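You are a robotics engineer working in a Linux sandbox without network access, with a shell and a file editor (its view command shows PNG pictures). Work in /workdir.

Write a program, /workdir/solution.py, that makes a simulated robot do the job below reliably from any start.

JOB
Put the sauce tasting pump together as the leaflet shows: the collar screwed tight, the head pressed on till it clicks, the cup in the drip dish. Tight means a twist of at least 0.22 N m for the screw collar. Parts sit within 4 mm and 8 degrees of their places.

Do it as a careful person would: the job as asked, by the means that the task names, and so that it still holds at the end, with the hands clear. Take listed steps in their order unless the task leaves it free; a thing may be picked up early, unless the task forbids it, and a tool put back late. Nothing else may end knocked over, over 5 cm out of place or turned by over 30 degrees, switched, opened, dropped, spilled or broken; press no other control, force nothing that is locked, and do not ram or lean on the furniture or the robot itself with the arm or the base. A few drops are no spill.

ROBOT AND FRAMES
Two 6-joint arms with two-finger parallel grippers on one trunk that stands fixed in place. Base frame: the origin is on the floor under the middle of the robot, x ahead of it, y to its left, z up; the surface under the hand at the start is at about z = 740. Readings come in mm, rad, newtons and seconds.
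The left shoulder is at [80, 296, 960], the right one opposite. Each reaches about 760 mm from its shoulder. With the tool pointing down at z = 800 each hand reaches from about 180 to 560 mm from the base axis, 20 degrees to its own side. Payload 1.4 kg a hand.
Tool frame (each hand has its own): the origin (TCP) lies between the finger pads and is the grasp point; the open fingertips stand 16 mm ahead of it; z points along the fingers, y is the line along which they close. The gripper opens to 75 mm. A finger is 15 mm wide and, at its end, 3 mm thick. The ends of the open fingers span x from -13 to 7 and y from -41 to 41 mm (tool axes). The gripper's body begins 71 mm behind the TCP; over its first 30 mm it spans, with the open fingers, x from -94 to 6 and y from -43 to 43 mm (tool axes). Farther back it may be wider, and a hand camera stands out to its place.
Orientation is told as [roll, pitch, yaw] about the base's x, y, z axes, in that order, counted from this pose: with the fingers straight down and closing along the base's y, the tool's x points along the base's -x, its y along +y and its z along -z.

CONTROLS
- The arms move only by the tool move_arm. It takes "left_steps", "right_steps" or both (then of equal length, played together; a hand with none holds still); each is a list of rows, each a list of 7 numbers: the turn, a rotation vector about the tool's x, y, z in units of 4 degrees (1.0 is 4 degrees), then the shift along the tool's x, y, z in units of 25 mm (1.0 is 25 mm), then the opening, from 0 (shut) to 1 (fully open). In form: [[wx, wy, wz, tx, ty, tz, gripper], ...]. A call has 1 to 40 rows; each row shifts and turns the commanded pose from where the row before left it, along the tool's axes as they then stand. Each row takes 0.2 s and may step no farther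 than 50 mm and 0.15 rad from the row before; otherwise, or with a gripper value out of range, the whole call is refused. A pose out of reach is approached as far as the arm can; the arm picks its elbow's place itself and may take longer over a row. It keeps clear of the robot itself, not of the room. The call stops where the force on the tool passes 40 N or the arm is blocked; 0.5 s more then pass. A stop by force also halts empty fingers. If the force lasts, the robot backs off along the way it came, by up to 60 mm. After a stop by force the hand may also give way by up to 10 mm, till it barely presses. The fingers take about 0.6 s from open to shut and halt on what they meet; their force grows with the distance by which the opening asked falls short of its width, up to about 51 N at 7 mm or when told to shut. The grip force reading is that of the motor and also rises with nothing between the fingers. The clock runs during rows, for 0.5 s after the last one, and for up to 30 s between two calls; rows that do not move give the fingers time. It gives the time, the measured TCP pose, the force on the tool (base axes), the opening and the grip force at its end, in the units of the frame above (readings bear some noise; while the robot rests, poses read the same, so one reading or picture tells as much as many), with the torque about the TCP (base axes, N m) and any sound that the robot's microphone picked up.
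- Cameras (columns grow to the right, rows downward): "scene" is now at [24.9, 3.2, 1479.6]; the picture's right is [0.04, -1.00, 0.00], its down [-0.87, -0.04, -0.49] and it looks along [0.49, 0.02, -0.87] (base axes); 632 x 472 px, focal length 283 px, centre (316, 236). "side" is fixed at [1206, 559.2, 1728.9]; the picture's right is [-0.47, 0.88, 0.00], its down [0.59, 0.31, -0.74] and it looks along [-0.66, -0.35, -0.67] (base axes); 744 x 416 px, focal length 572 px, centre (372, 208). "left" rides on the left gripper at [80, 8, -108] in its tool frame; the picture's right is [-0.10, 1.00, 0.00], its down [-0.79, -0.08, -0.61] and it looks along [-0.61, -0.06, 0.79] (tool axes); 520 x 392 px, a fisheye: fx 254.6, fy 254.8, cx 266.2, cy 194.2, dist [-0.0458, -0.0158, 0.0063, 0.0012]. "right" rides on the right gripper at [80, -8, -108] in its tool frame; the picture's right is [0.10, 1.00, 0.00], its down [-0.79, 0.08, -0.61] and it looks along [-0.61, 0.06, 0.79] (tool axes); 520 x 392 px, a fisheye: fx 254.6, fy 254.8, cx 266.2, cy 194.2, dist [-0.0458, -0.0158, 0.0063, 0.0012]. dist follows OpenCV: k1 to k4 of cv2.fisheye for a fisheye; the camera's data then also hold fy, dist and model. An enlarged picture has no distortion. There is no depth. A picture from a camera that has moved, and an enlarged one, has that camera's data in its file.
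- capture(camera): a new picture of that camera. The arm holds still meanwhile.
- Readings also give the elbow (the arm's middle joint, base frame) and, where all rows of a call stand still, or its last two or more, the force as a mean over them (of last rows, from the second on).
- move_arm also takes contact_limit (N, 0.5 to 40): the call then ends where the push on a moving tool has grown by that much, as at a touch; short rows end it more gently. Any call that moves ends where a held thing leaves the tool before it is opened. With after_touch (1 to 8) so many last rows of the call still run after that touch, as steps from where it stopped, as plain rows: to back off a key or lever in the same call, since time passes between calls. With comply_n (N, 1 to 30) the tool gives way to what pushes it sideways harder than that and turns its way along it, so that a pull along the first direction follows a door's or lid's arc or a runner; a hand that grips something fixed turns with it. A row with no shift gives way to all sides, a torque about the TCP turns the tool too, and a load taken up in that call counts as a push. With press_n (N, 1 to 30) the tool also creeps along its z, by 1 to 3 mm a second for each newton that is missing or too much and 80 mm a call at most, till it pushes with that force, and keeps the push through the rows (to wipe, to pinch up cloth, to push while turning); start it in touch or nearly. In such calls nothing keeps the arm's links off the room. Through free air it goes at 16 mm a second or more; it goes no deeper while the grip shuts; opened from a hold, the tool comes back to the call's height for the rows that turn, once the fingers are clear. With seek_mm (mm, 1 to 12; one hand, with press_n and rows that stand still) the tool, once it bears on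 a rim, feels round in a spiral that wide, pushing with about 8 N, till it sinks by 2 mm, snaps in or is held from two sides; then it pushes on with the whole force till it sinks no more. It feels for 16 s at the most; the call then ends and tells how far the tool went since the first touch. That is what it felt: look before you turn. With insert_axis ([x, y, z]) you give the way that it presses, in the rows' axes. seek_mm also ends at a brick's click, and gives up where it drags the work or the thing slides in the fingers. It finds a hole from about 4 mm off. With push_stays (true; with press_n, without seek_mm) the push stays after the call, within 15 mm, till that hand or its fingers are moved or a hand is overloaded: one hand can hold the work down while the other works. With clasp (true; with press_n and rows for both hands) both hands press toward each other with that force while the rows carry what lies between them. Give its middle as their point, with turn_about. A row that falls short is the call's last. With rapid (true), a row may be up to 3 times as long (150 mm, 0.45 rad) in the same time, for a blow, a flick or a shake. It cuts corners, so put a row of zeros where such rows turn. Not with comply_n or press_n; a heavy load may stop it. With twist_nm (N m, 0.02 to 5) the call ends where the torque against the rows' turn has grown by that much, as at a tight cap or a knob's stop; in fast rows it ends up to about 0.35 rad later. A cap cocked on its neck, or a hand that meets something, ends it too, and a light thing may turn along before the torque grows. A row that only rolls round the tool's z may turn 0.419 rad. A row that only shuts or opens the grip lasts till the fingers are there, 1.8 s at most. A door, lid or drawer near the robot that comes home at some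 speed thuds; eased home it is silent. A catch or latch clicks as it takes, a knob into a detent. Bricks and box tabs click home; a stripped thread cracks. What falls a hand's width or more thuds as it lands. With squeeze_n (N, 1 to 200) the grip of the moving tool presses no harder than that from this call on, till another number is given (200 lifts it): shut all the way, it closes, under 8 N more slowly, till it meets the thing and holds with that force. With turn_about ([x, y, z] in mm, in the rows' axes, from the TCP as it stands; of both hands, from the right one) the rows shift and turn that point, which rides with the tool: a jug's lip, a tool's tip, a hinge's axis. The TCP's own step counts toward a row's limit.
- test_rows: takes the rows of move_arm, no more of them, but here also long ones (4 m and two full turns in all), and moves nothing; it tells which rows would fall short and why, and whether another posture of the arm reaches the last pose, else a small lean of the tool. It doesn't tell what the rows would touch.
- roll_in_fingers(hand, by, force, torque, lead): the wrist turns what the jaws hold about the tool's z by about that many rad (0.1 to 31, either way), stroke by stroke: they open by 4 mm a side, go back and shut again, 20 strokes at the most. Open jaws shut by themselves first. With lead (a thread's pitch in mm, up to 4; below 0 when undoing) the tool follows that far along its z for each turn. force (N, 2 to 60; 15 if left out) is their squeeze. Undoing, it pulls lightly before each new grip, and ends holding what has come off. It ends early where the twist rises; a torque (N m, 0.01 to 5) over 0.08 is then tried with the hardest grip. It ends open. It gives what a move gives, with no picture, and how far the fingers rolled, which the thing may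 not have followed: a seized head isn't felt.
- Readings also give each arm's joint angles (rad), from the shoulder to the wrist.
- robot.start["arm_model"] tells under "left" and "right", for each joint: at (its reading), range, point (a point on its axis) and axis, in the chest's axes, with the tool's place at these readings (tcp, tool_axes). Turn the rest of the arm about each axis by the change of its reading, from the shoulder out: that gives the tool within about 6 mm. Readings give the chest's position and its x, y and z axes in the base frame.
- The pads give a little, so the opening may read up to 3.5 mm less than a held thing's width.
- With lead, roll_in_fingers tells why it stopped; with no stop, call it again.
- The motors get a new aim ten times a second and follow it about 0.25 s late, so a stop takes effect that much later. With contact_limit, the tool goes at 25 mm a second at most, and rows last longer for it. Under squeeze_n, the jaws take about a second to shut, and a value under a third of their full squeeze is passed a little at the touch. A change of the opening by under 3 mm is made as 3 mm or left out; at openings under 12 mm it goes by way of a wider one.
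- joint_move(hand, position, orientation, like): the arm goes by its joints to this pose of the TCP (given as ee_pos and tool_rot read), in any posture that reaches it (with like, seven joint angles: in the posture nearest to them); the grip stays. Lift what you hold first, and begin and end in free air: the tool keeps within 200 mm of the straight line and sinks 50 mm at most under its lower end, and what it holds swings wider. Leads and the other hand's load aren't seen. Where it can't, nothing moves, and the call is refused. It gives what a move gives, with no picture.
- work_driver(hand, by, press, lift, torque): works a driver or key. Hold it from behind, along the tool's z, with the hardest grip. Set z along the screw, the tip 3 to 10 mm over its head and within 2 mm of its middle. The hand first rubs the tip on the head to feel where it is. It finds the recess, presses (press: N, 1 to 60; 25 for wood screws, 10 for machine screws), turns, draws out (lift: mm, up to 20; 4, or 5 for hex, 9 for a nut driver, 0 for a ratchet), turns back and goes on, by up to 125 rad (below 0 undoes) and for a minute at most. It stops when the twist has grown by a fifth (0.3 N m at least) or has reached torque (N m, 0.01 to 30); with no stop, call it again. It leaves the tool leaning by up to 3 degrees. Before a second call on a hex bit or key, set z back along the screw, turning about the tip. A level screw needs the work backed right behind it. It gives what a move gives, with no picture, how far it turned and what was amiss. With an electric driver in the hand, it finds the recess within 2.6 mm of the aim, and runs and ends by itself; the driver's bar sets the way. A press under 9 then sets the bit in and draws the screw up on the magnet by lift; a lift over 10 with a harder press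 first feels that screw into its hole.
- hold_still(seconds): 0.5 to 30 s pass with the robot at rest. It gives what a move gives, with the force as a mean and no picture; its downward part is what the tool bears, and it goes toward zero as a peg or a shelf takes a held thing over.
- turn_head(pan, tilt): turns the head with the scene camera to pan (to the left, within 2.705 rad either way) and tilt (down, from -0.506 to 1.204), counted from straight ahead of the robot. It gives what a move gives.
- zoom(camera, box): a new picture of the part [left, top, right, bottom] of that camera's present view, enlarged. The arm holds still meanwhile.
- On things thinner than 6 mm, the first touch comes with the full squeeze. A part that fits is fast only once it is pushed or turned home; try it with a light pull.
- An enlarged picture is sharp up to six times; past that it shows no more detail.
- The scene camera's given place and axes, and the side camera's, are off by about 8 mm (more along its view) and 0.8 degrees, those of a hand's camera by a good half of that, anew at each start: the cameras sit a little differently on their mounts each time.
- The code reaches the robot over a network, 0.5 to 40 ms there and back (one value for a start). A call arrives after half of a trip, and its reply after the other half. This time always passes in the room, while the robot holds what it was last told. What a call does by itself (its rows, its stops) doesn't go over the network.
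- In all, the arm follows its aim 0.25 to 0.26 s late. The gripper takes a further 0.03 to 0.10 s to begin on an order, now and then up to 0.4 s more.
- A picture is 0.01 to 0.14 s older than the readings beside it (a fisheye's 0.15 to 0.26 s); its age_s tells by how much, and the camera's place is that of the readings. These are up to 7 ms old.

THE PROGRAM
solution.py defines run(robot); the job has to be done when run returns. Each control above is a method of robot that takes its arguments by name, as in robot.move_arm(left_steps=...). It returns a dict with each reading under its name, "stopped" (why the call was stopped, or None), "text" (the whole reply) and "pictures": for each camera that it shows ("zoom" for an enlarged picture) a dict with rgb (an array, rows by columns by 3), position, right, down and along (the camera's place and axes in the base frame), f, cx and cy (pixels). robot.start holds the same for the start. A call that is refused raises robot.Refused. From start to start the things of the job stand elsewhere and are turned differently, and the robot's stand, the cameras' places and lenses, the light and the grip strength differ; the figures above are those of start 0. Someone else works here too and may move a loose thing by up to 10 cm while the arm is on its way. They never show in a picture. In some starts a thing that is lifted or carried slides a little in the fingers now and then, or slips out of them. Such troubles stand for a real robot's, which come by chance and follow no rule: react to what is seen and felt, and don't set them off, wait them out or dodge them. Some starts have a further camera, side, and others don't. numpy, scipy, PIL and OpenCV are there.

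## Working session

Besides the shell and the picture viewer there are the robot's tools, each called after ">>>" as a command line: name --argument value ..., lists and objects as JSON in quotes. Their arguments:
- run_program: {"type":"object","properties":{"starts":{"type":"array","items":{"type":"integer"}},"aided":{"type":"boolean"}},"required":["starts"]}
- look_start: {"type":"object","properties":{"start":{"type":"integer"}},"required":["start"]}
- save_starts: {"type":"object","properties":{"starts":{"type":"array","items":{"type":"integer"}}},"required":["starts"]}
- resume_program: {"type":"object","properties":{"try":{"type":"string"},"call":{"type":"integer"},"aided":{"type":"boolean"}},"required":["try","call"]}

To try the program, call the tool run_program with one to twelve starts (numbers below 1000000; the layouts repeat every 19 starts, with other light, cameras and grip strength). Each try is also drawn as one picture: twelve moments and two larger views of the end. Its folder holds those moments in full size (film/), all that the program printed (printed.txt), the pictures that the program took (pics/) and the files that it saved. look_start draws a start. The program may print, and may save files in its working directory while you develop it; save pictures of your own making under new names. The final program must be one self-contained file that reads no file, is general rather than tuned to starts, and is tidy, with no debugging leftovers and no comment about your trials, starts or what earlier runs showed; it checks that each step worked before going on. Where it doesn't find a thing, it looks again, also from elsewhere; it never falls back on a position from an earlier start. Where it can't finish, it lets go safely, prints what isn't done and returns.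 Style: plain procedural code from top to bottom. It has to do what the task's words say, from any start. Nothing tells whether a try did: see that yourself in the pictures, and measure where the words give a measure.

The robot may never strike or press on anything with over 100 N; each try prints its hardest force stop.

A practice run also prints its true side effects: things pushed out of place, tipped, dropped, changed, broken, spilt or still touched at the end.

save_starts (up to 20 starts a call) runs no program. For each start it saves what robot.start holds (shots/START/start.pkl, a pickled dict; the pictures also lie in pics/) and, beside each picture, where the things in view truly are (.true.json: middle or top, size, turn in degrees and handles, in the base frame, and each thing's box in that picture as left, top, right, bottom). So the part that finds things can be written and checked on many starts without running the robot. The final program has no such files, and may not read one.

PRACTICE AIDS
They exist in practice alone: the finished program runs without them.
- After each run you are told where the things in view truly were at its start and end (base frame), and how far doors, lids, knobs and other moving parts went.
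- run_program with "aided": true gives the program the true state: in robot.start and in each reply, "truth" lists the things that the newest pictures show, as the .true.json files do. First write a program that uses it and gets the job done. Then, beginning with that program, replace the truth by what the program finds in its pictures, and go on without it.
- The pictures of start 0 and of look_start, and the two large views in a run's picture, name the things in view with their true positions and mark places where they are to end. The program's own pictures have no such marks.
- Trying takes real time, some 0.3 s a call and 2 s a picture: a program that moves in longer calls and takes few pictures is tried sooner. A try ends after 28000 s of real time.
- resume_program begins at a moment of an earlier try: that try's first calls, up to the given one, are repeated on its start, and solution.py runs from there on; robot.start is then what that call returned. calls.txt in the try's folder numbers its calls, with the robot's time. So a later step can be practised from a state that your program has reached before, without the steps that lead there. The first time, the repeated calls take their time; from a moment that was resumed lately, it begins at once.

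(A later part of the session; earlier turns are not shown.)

View /workdir/g304.png

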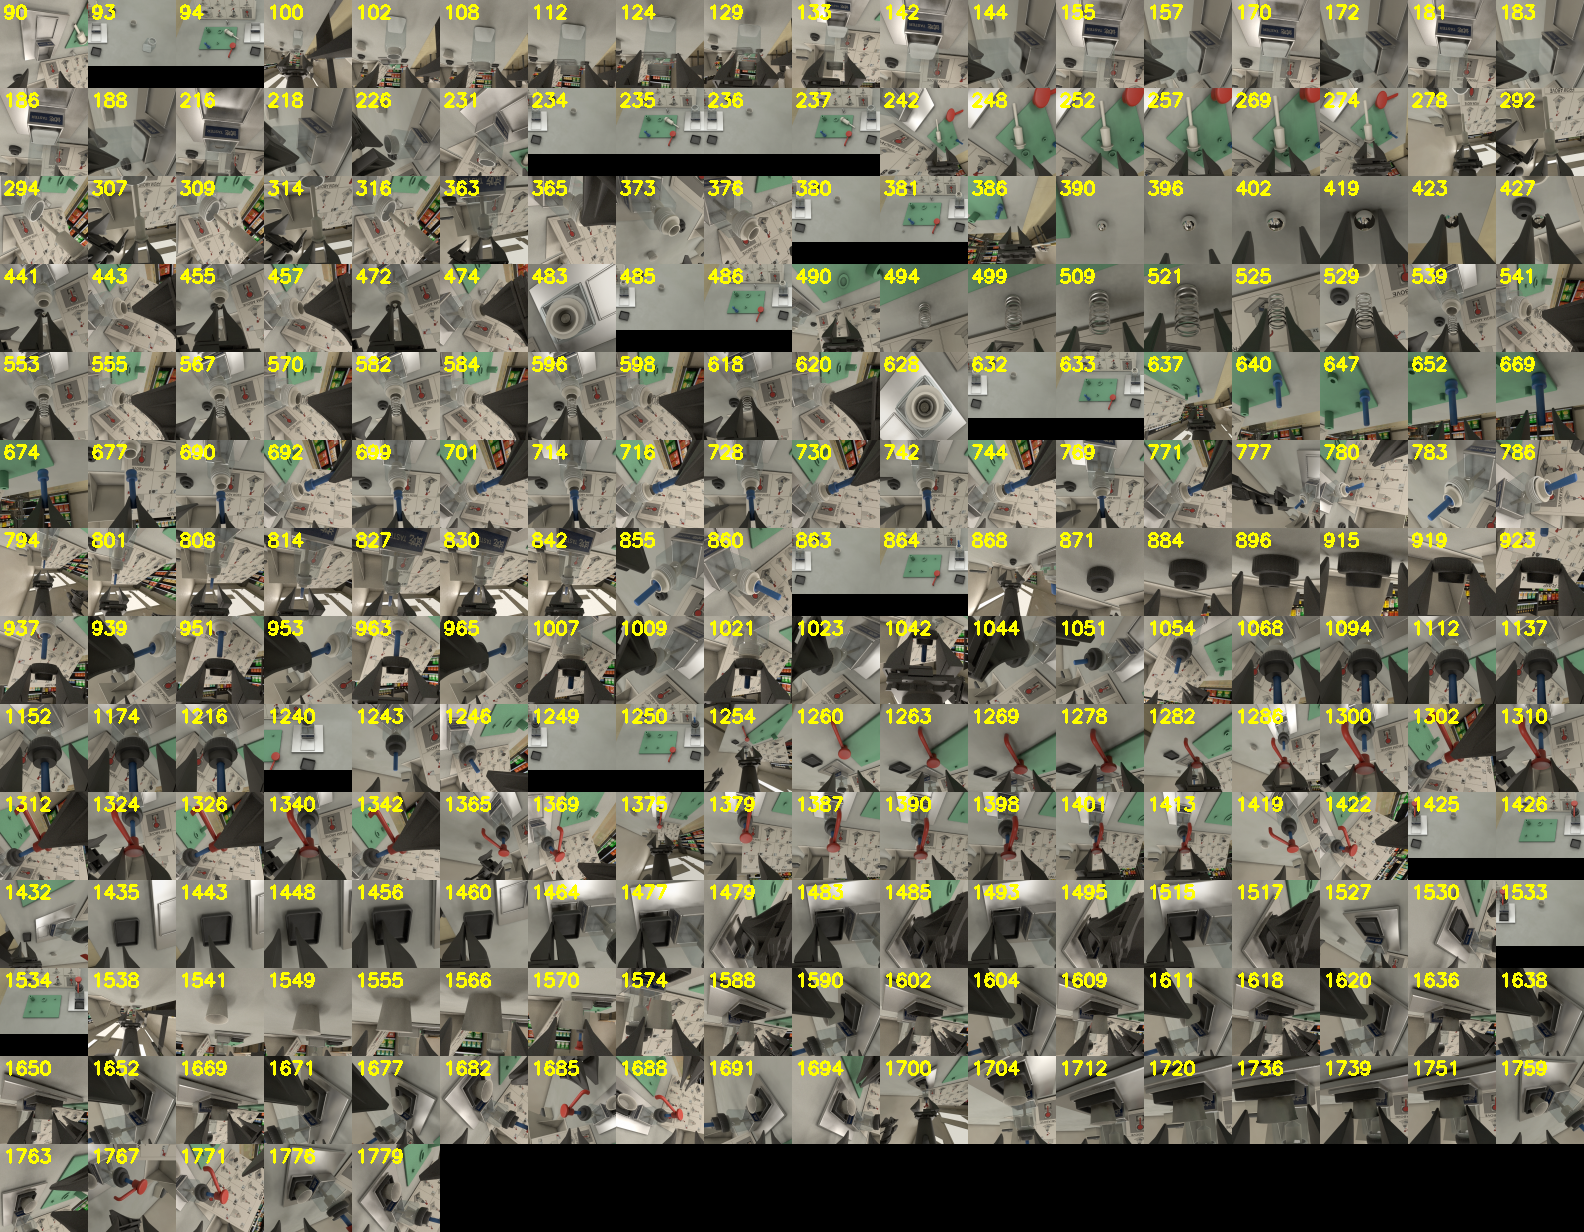

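View /workdir/g307.png

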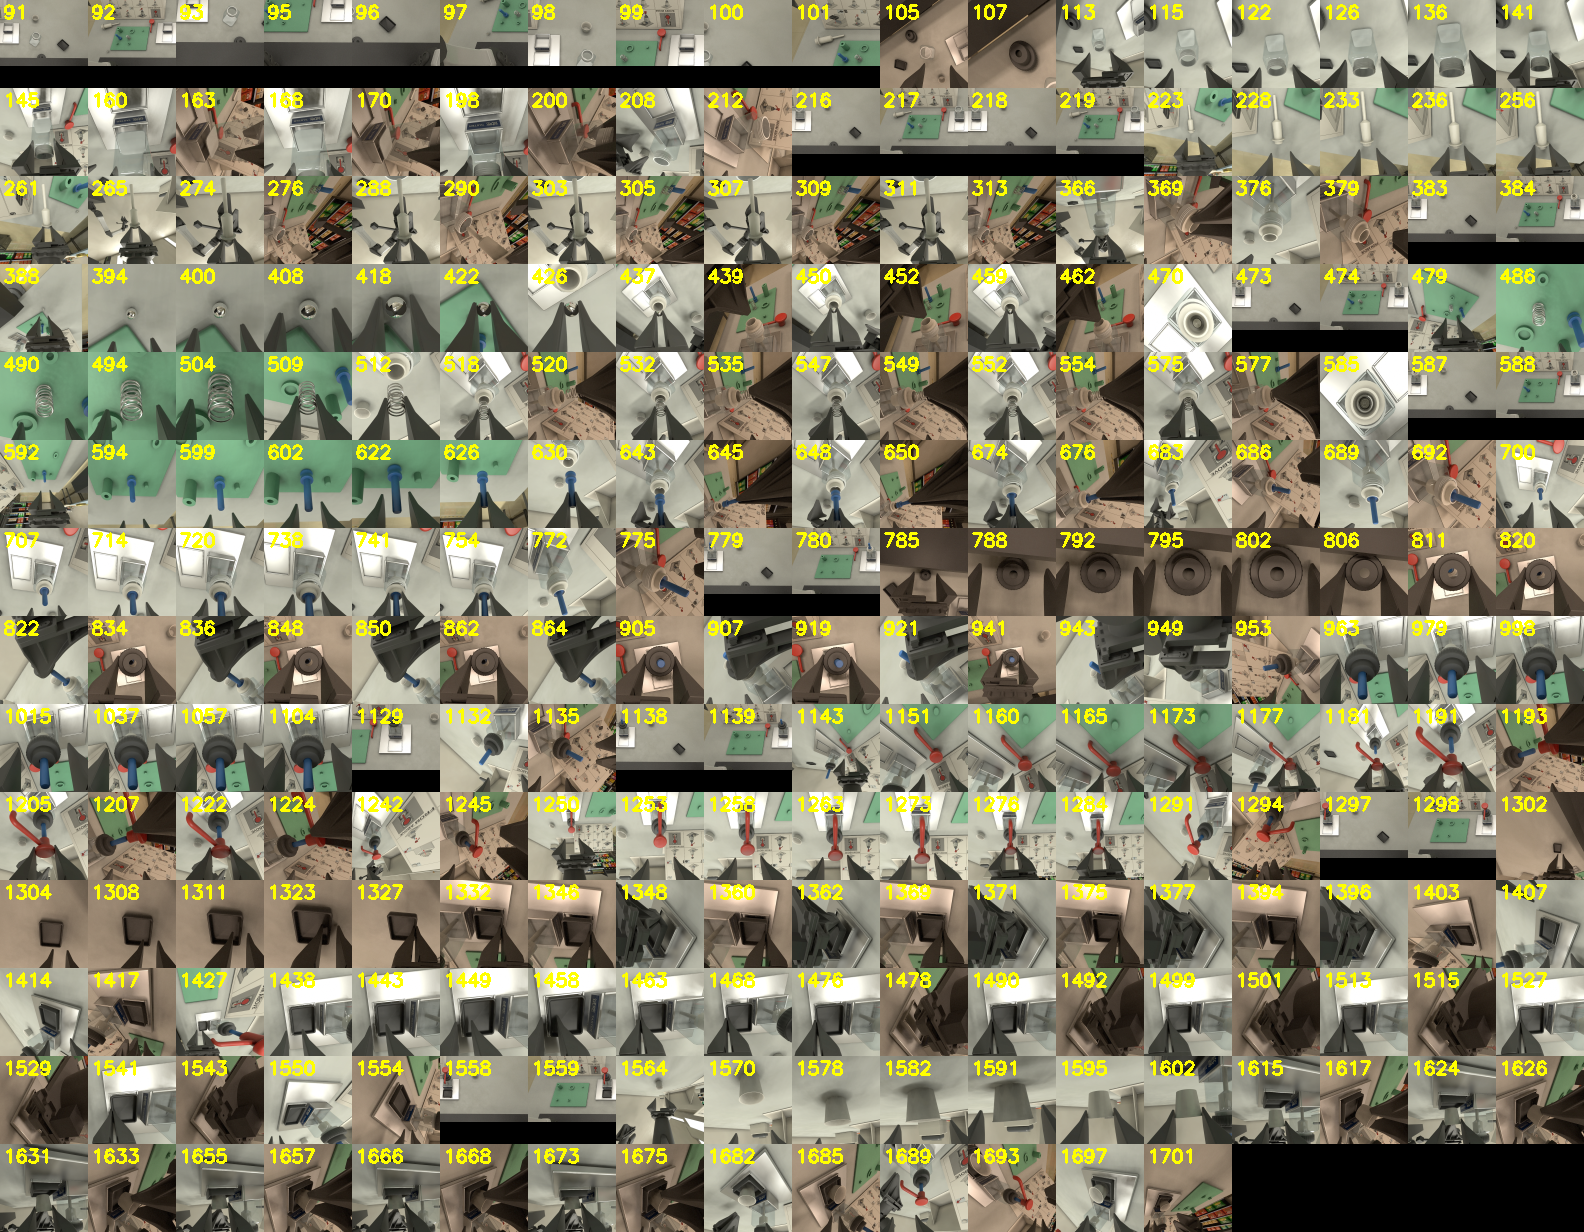

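View /workdir/g309.png

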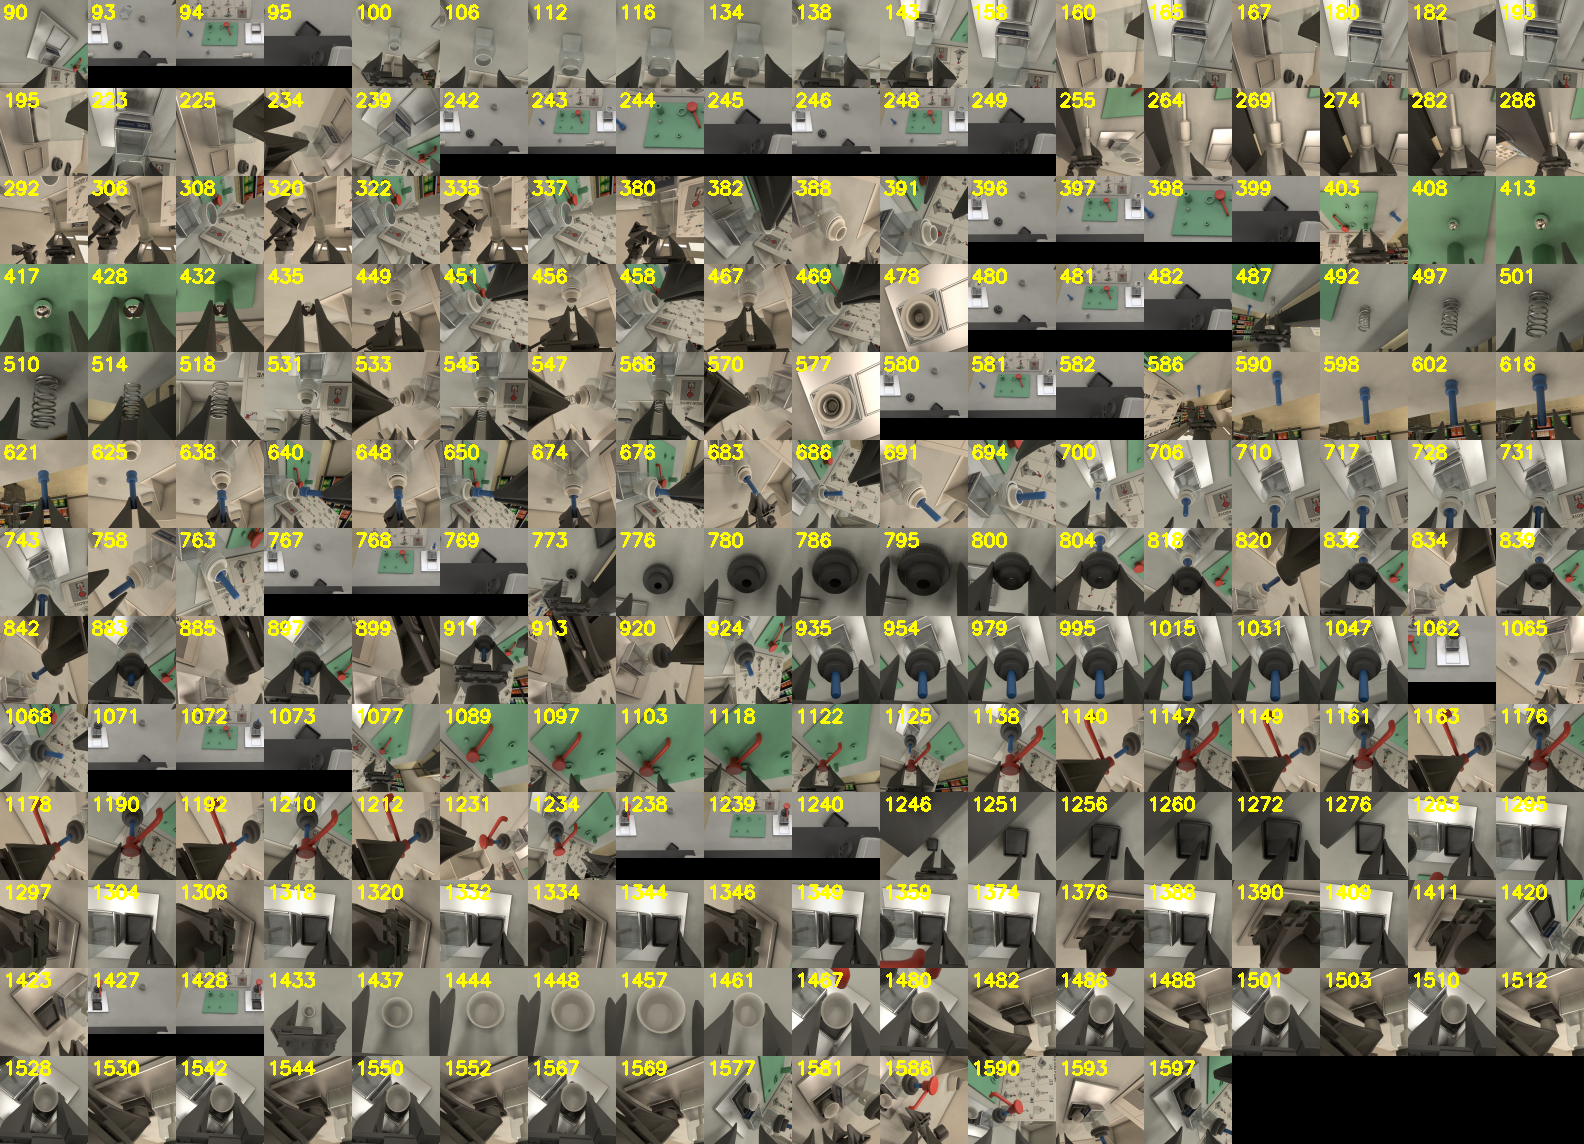

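View /workdir/g303.png

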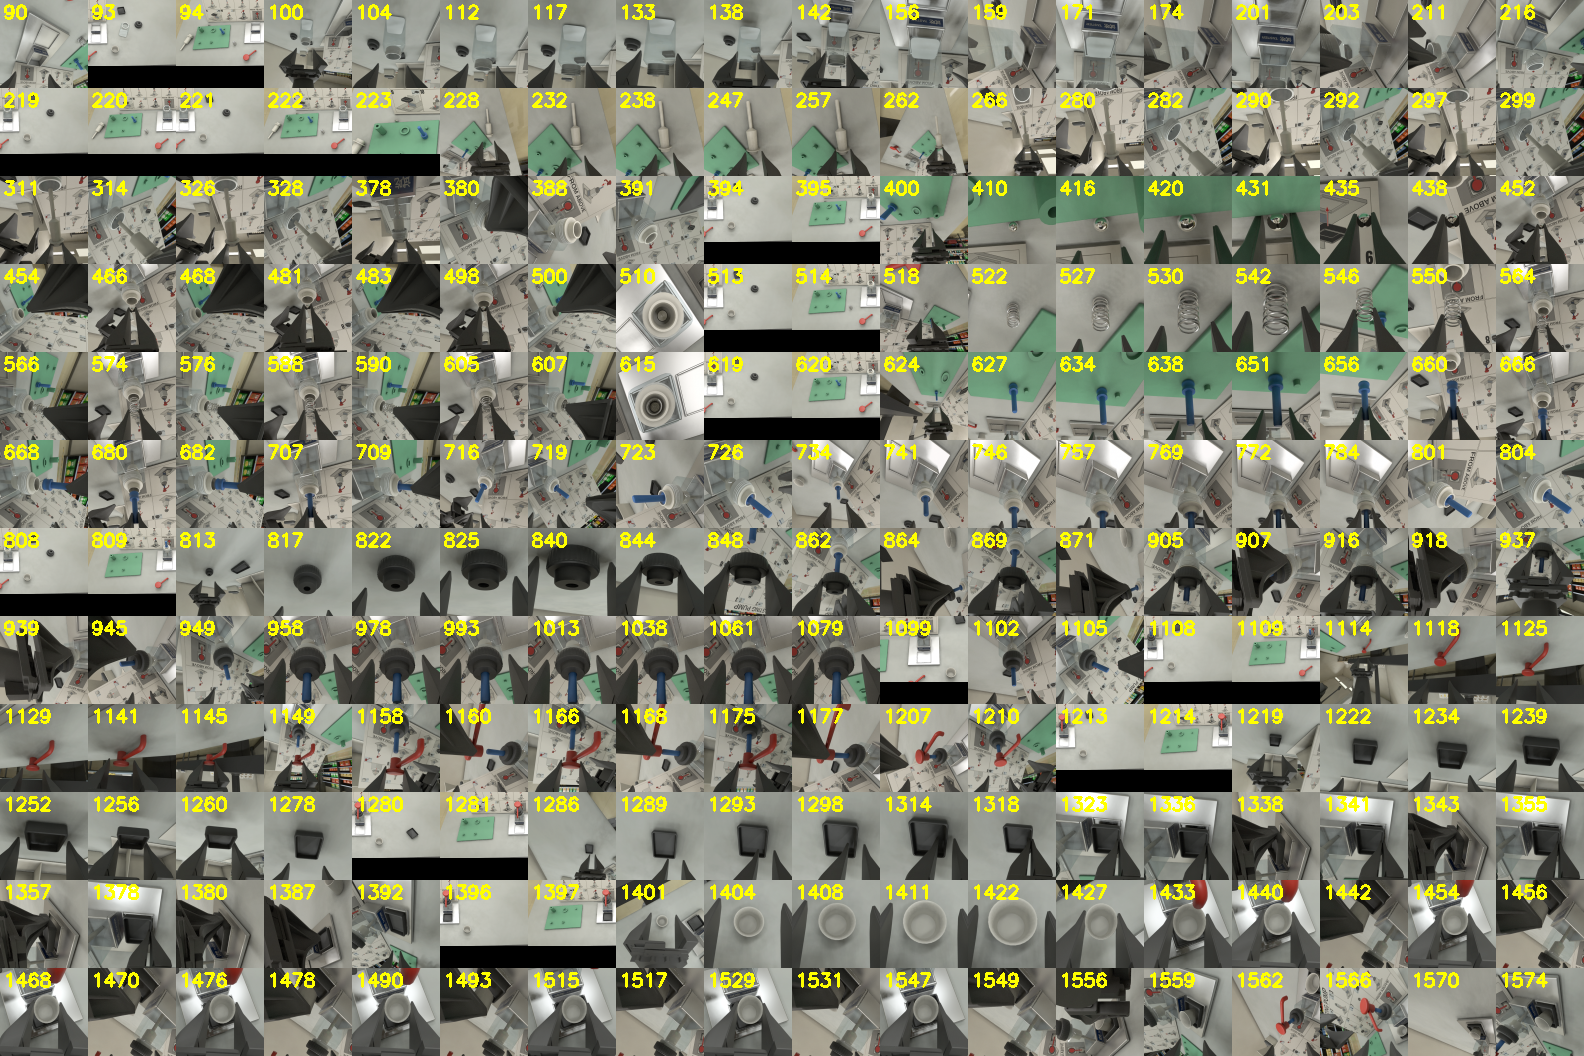

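View /workdir/g306.png

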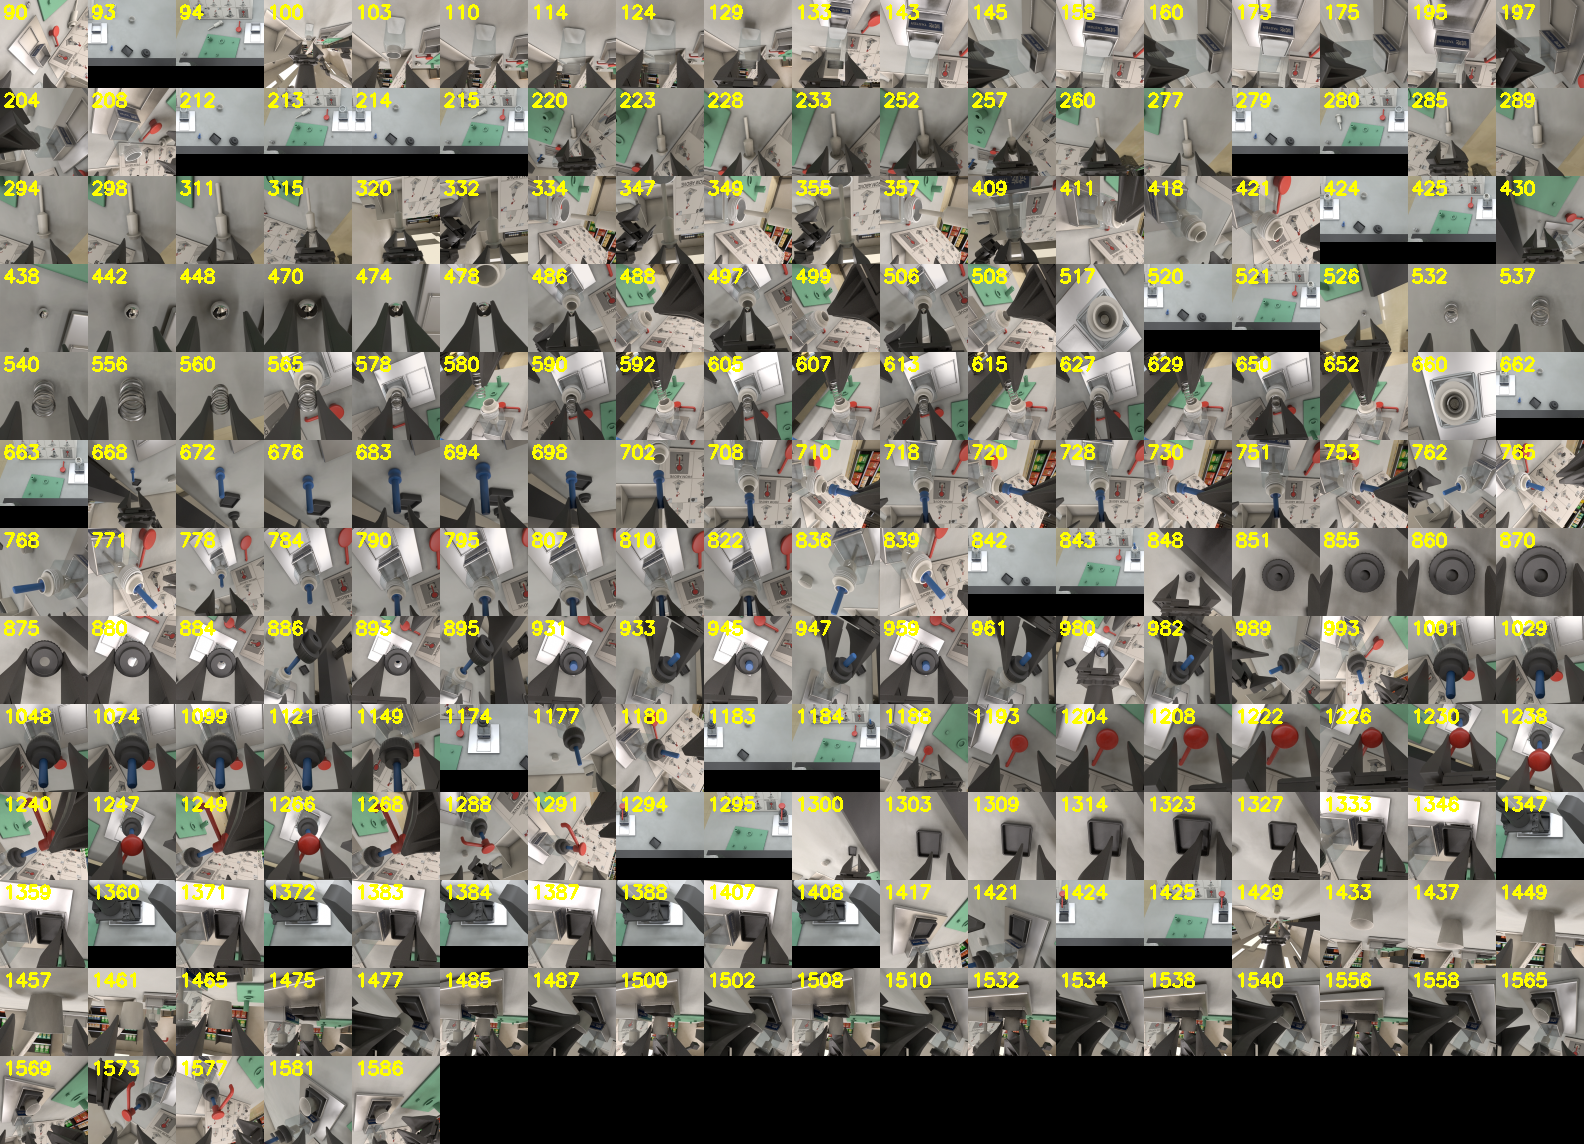

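View /workdir/g310.png

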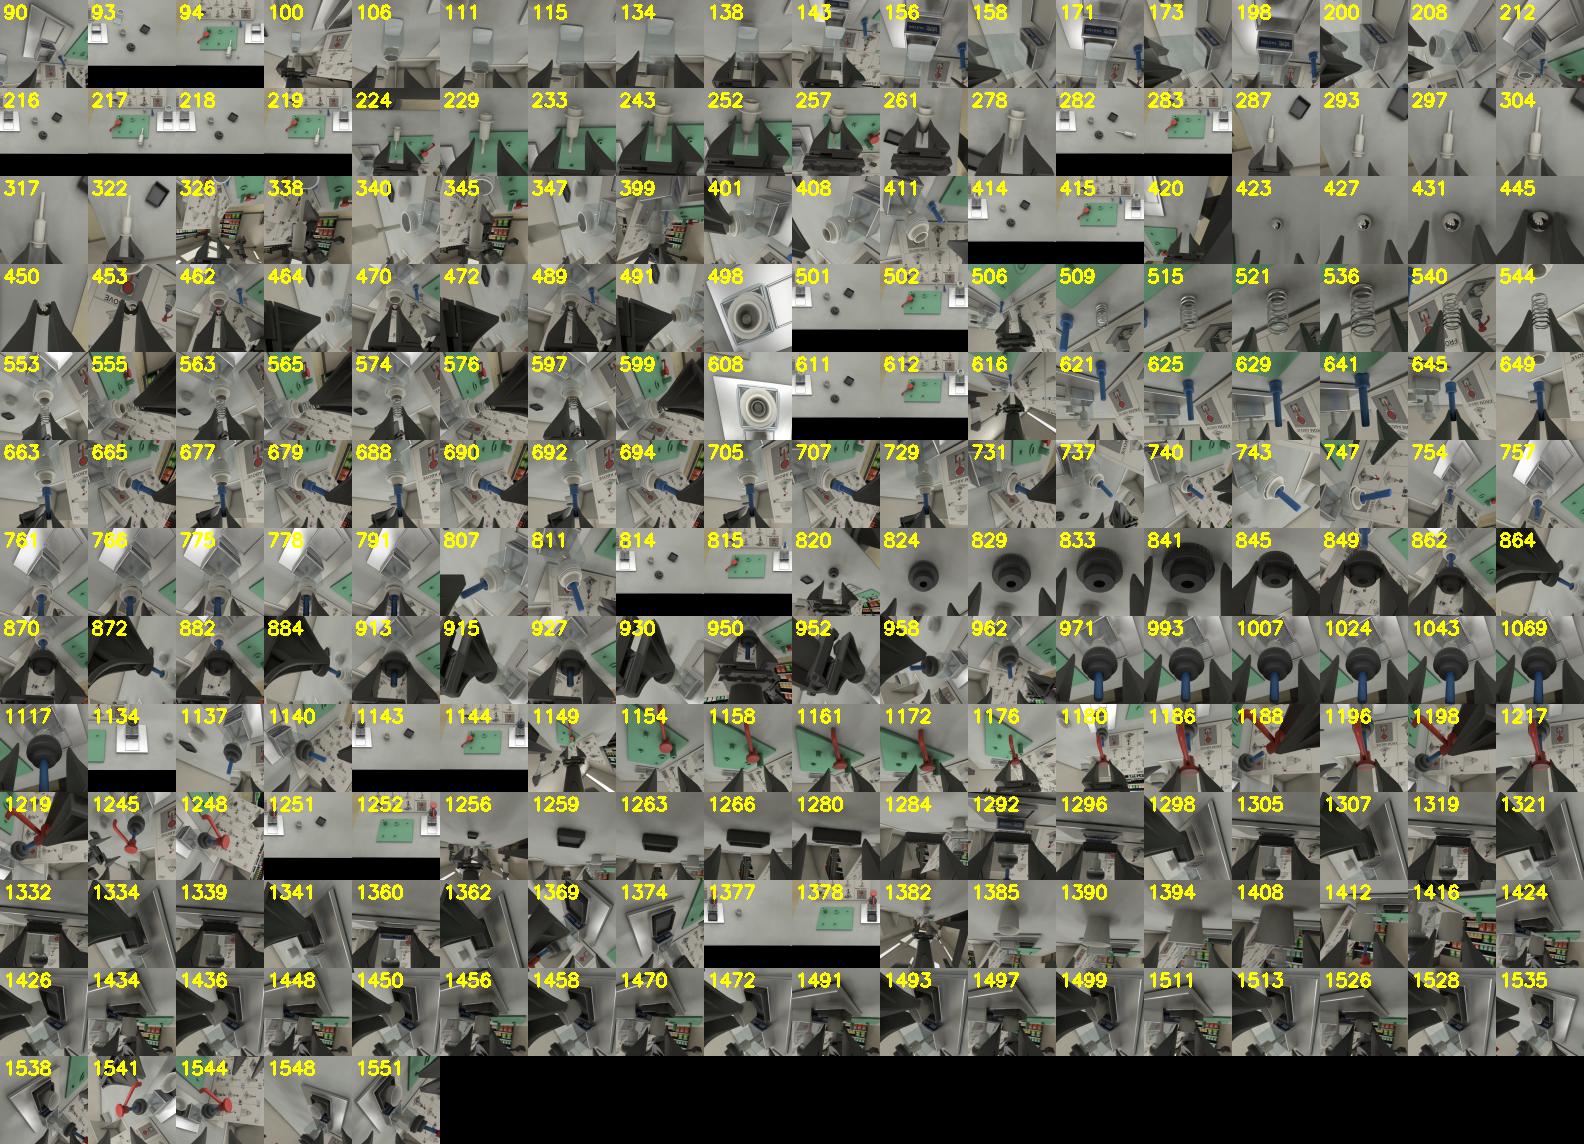

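View /workdir/g311.png

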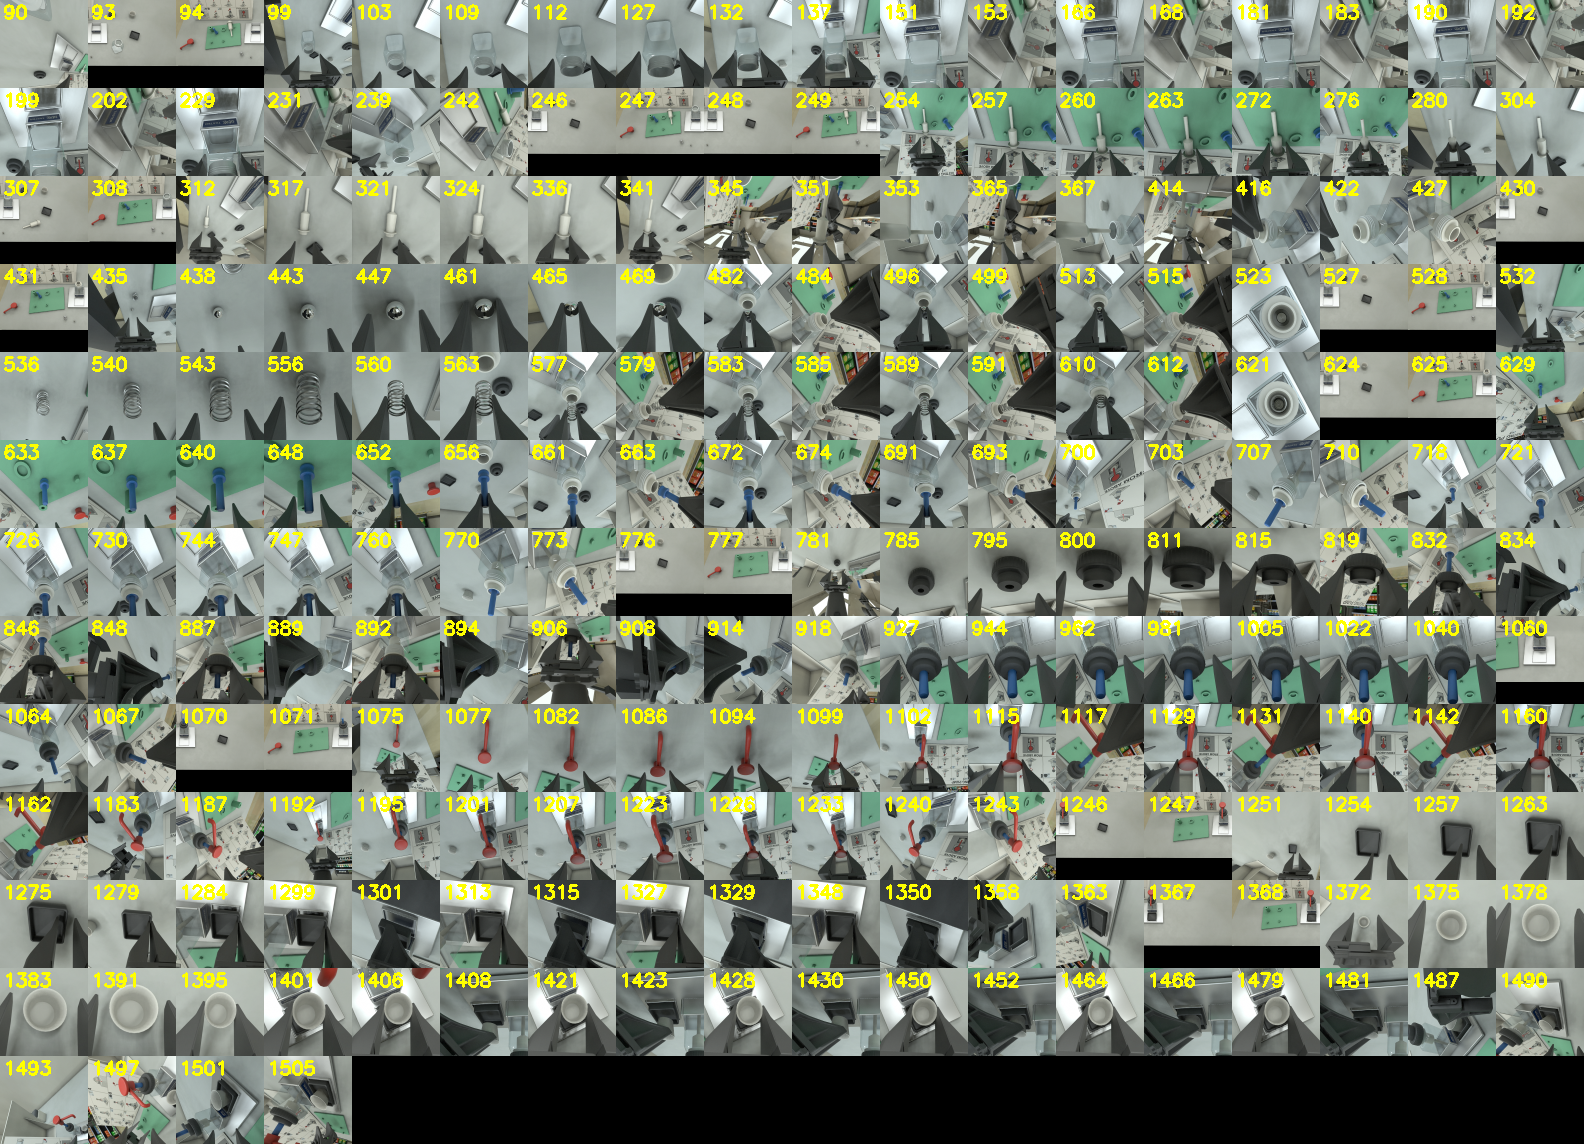

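View /workdir/g302.png

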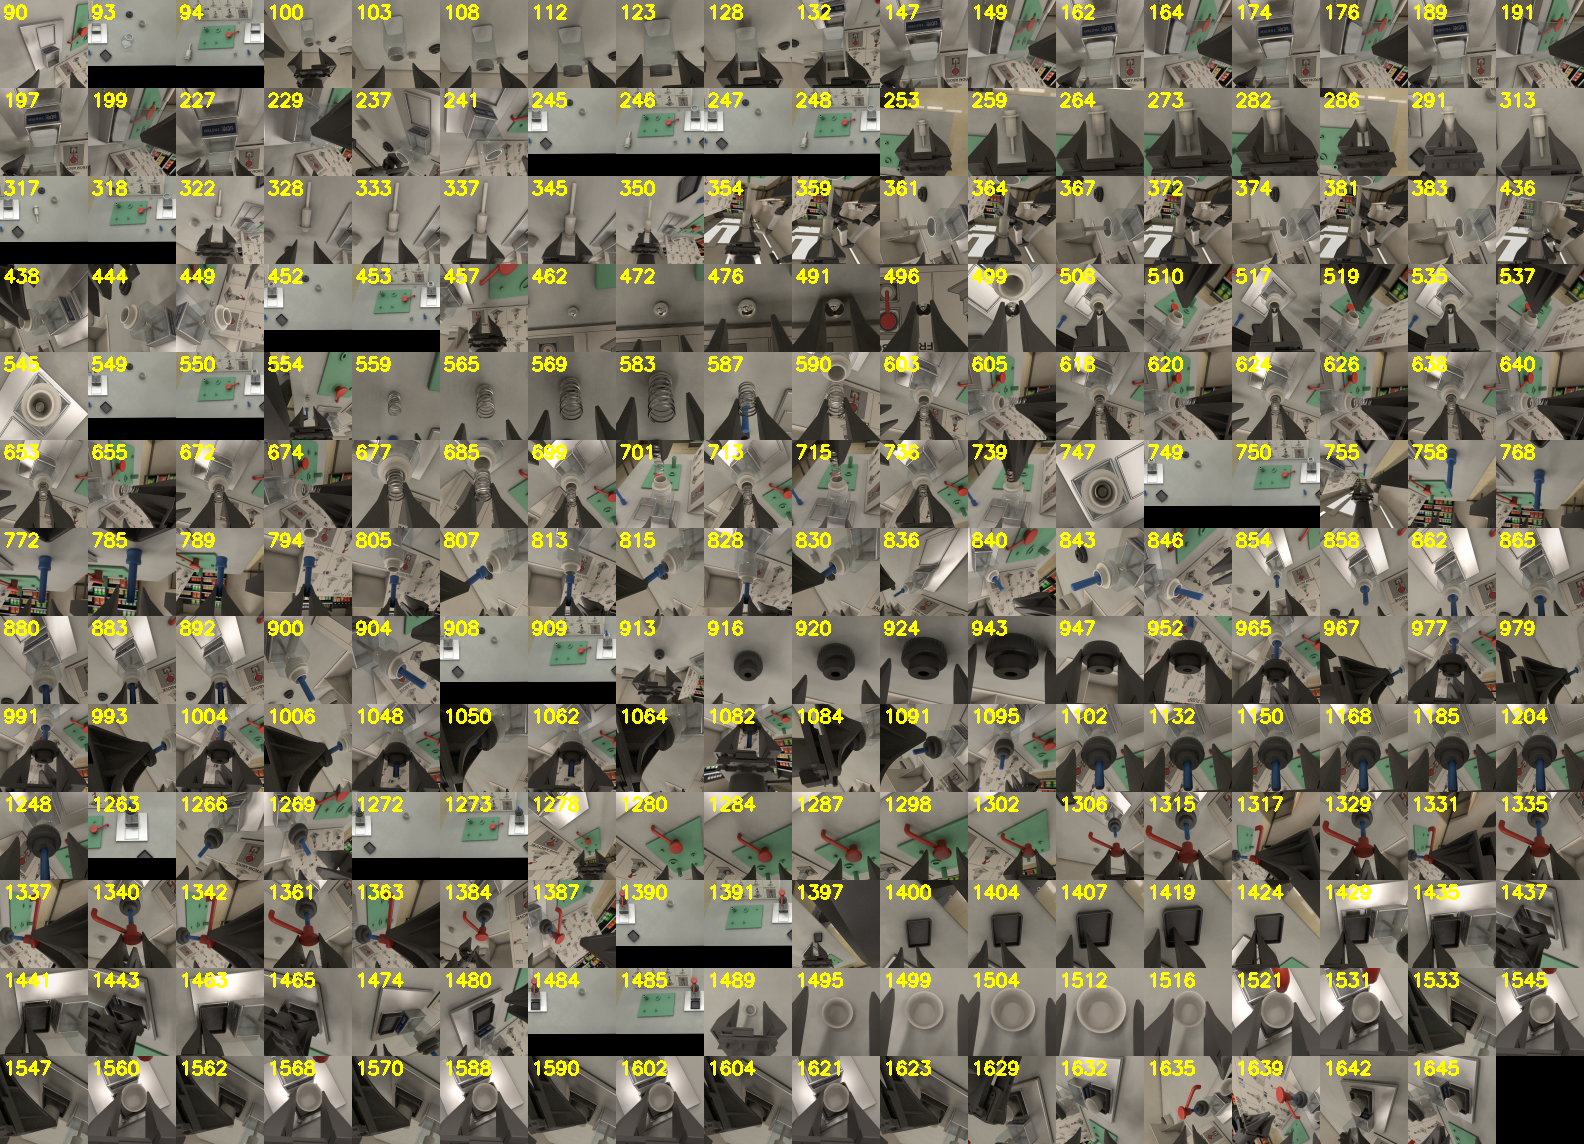

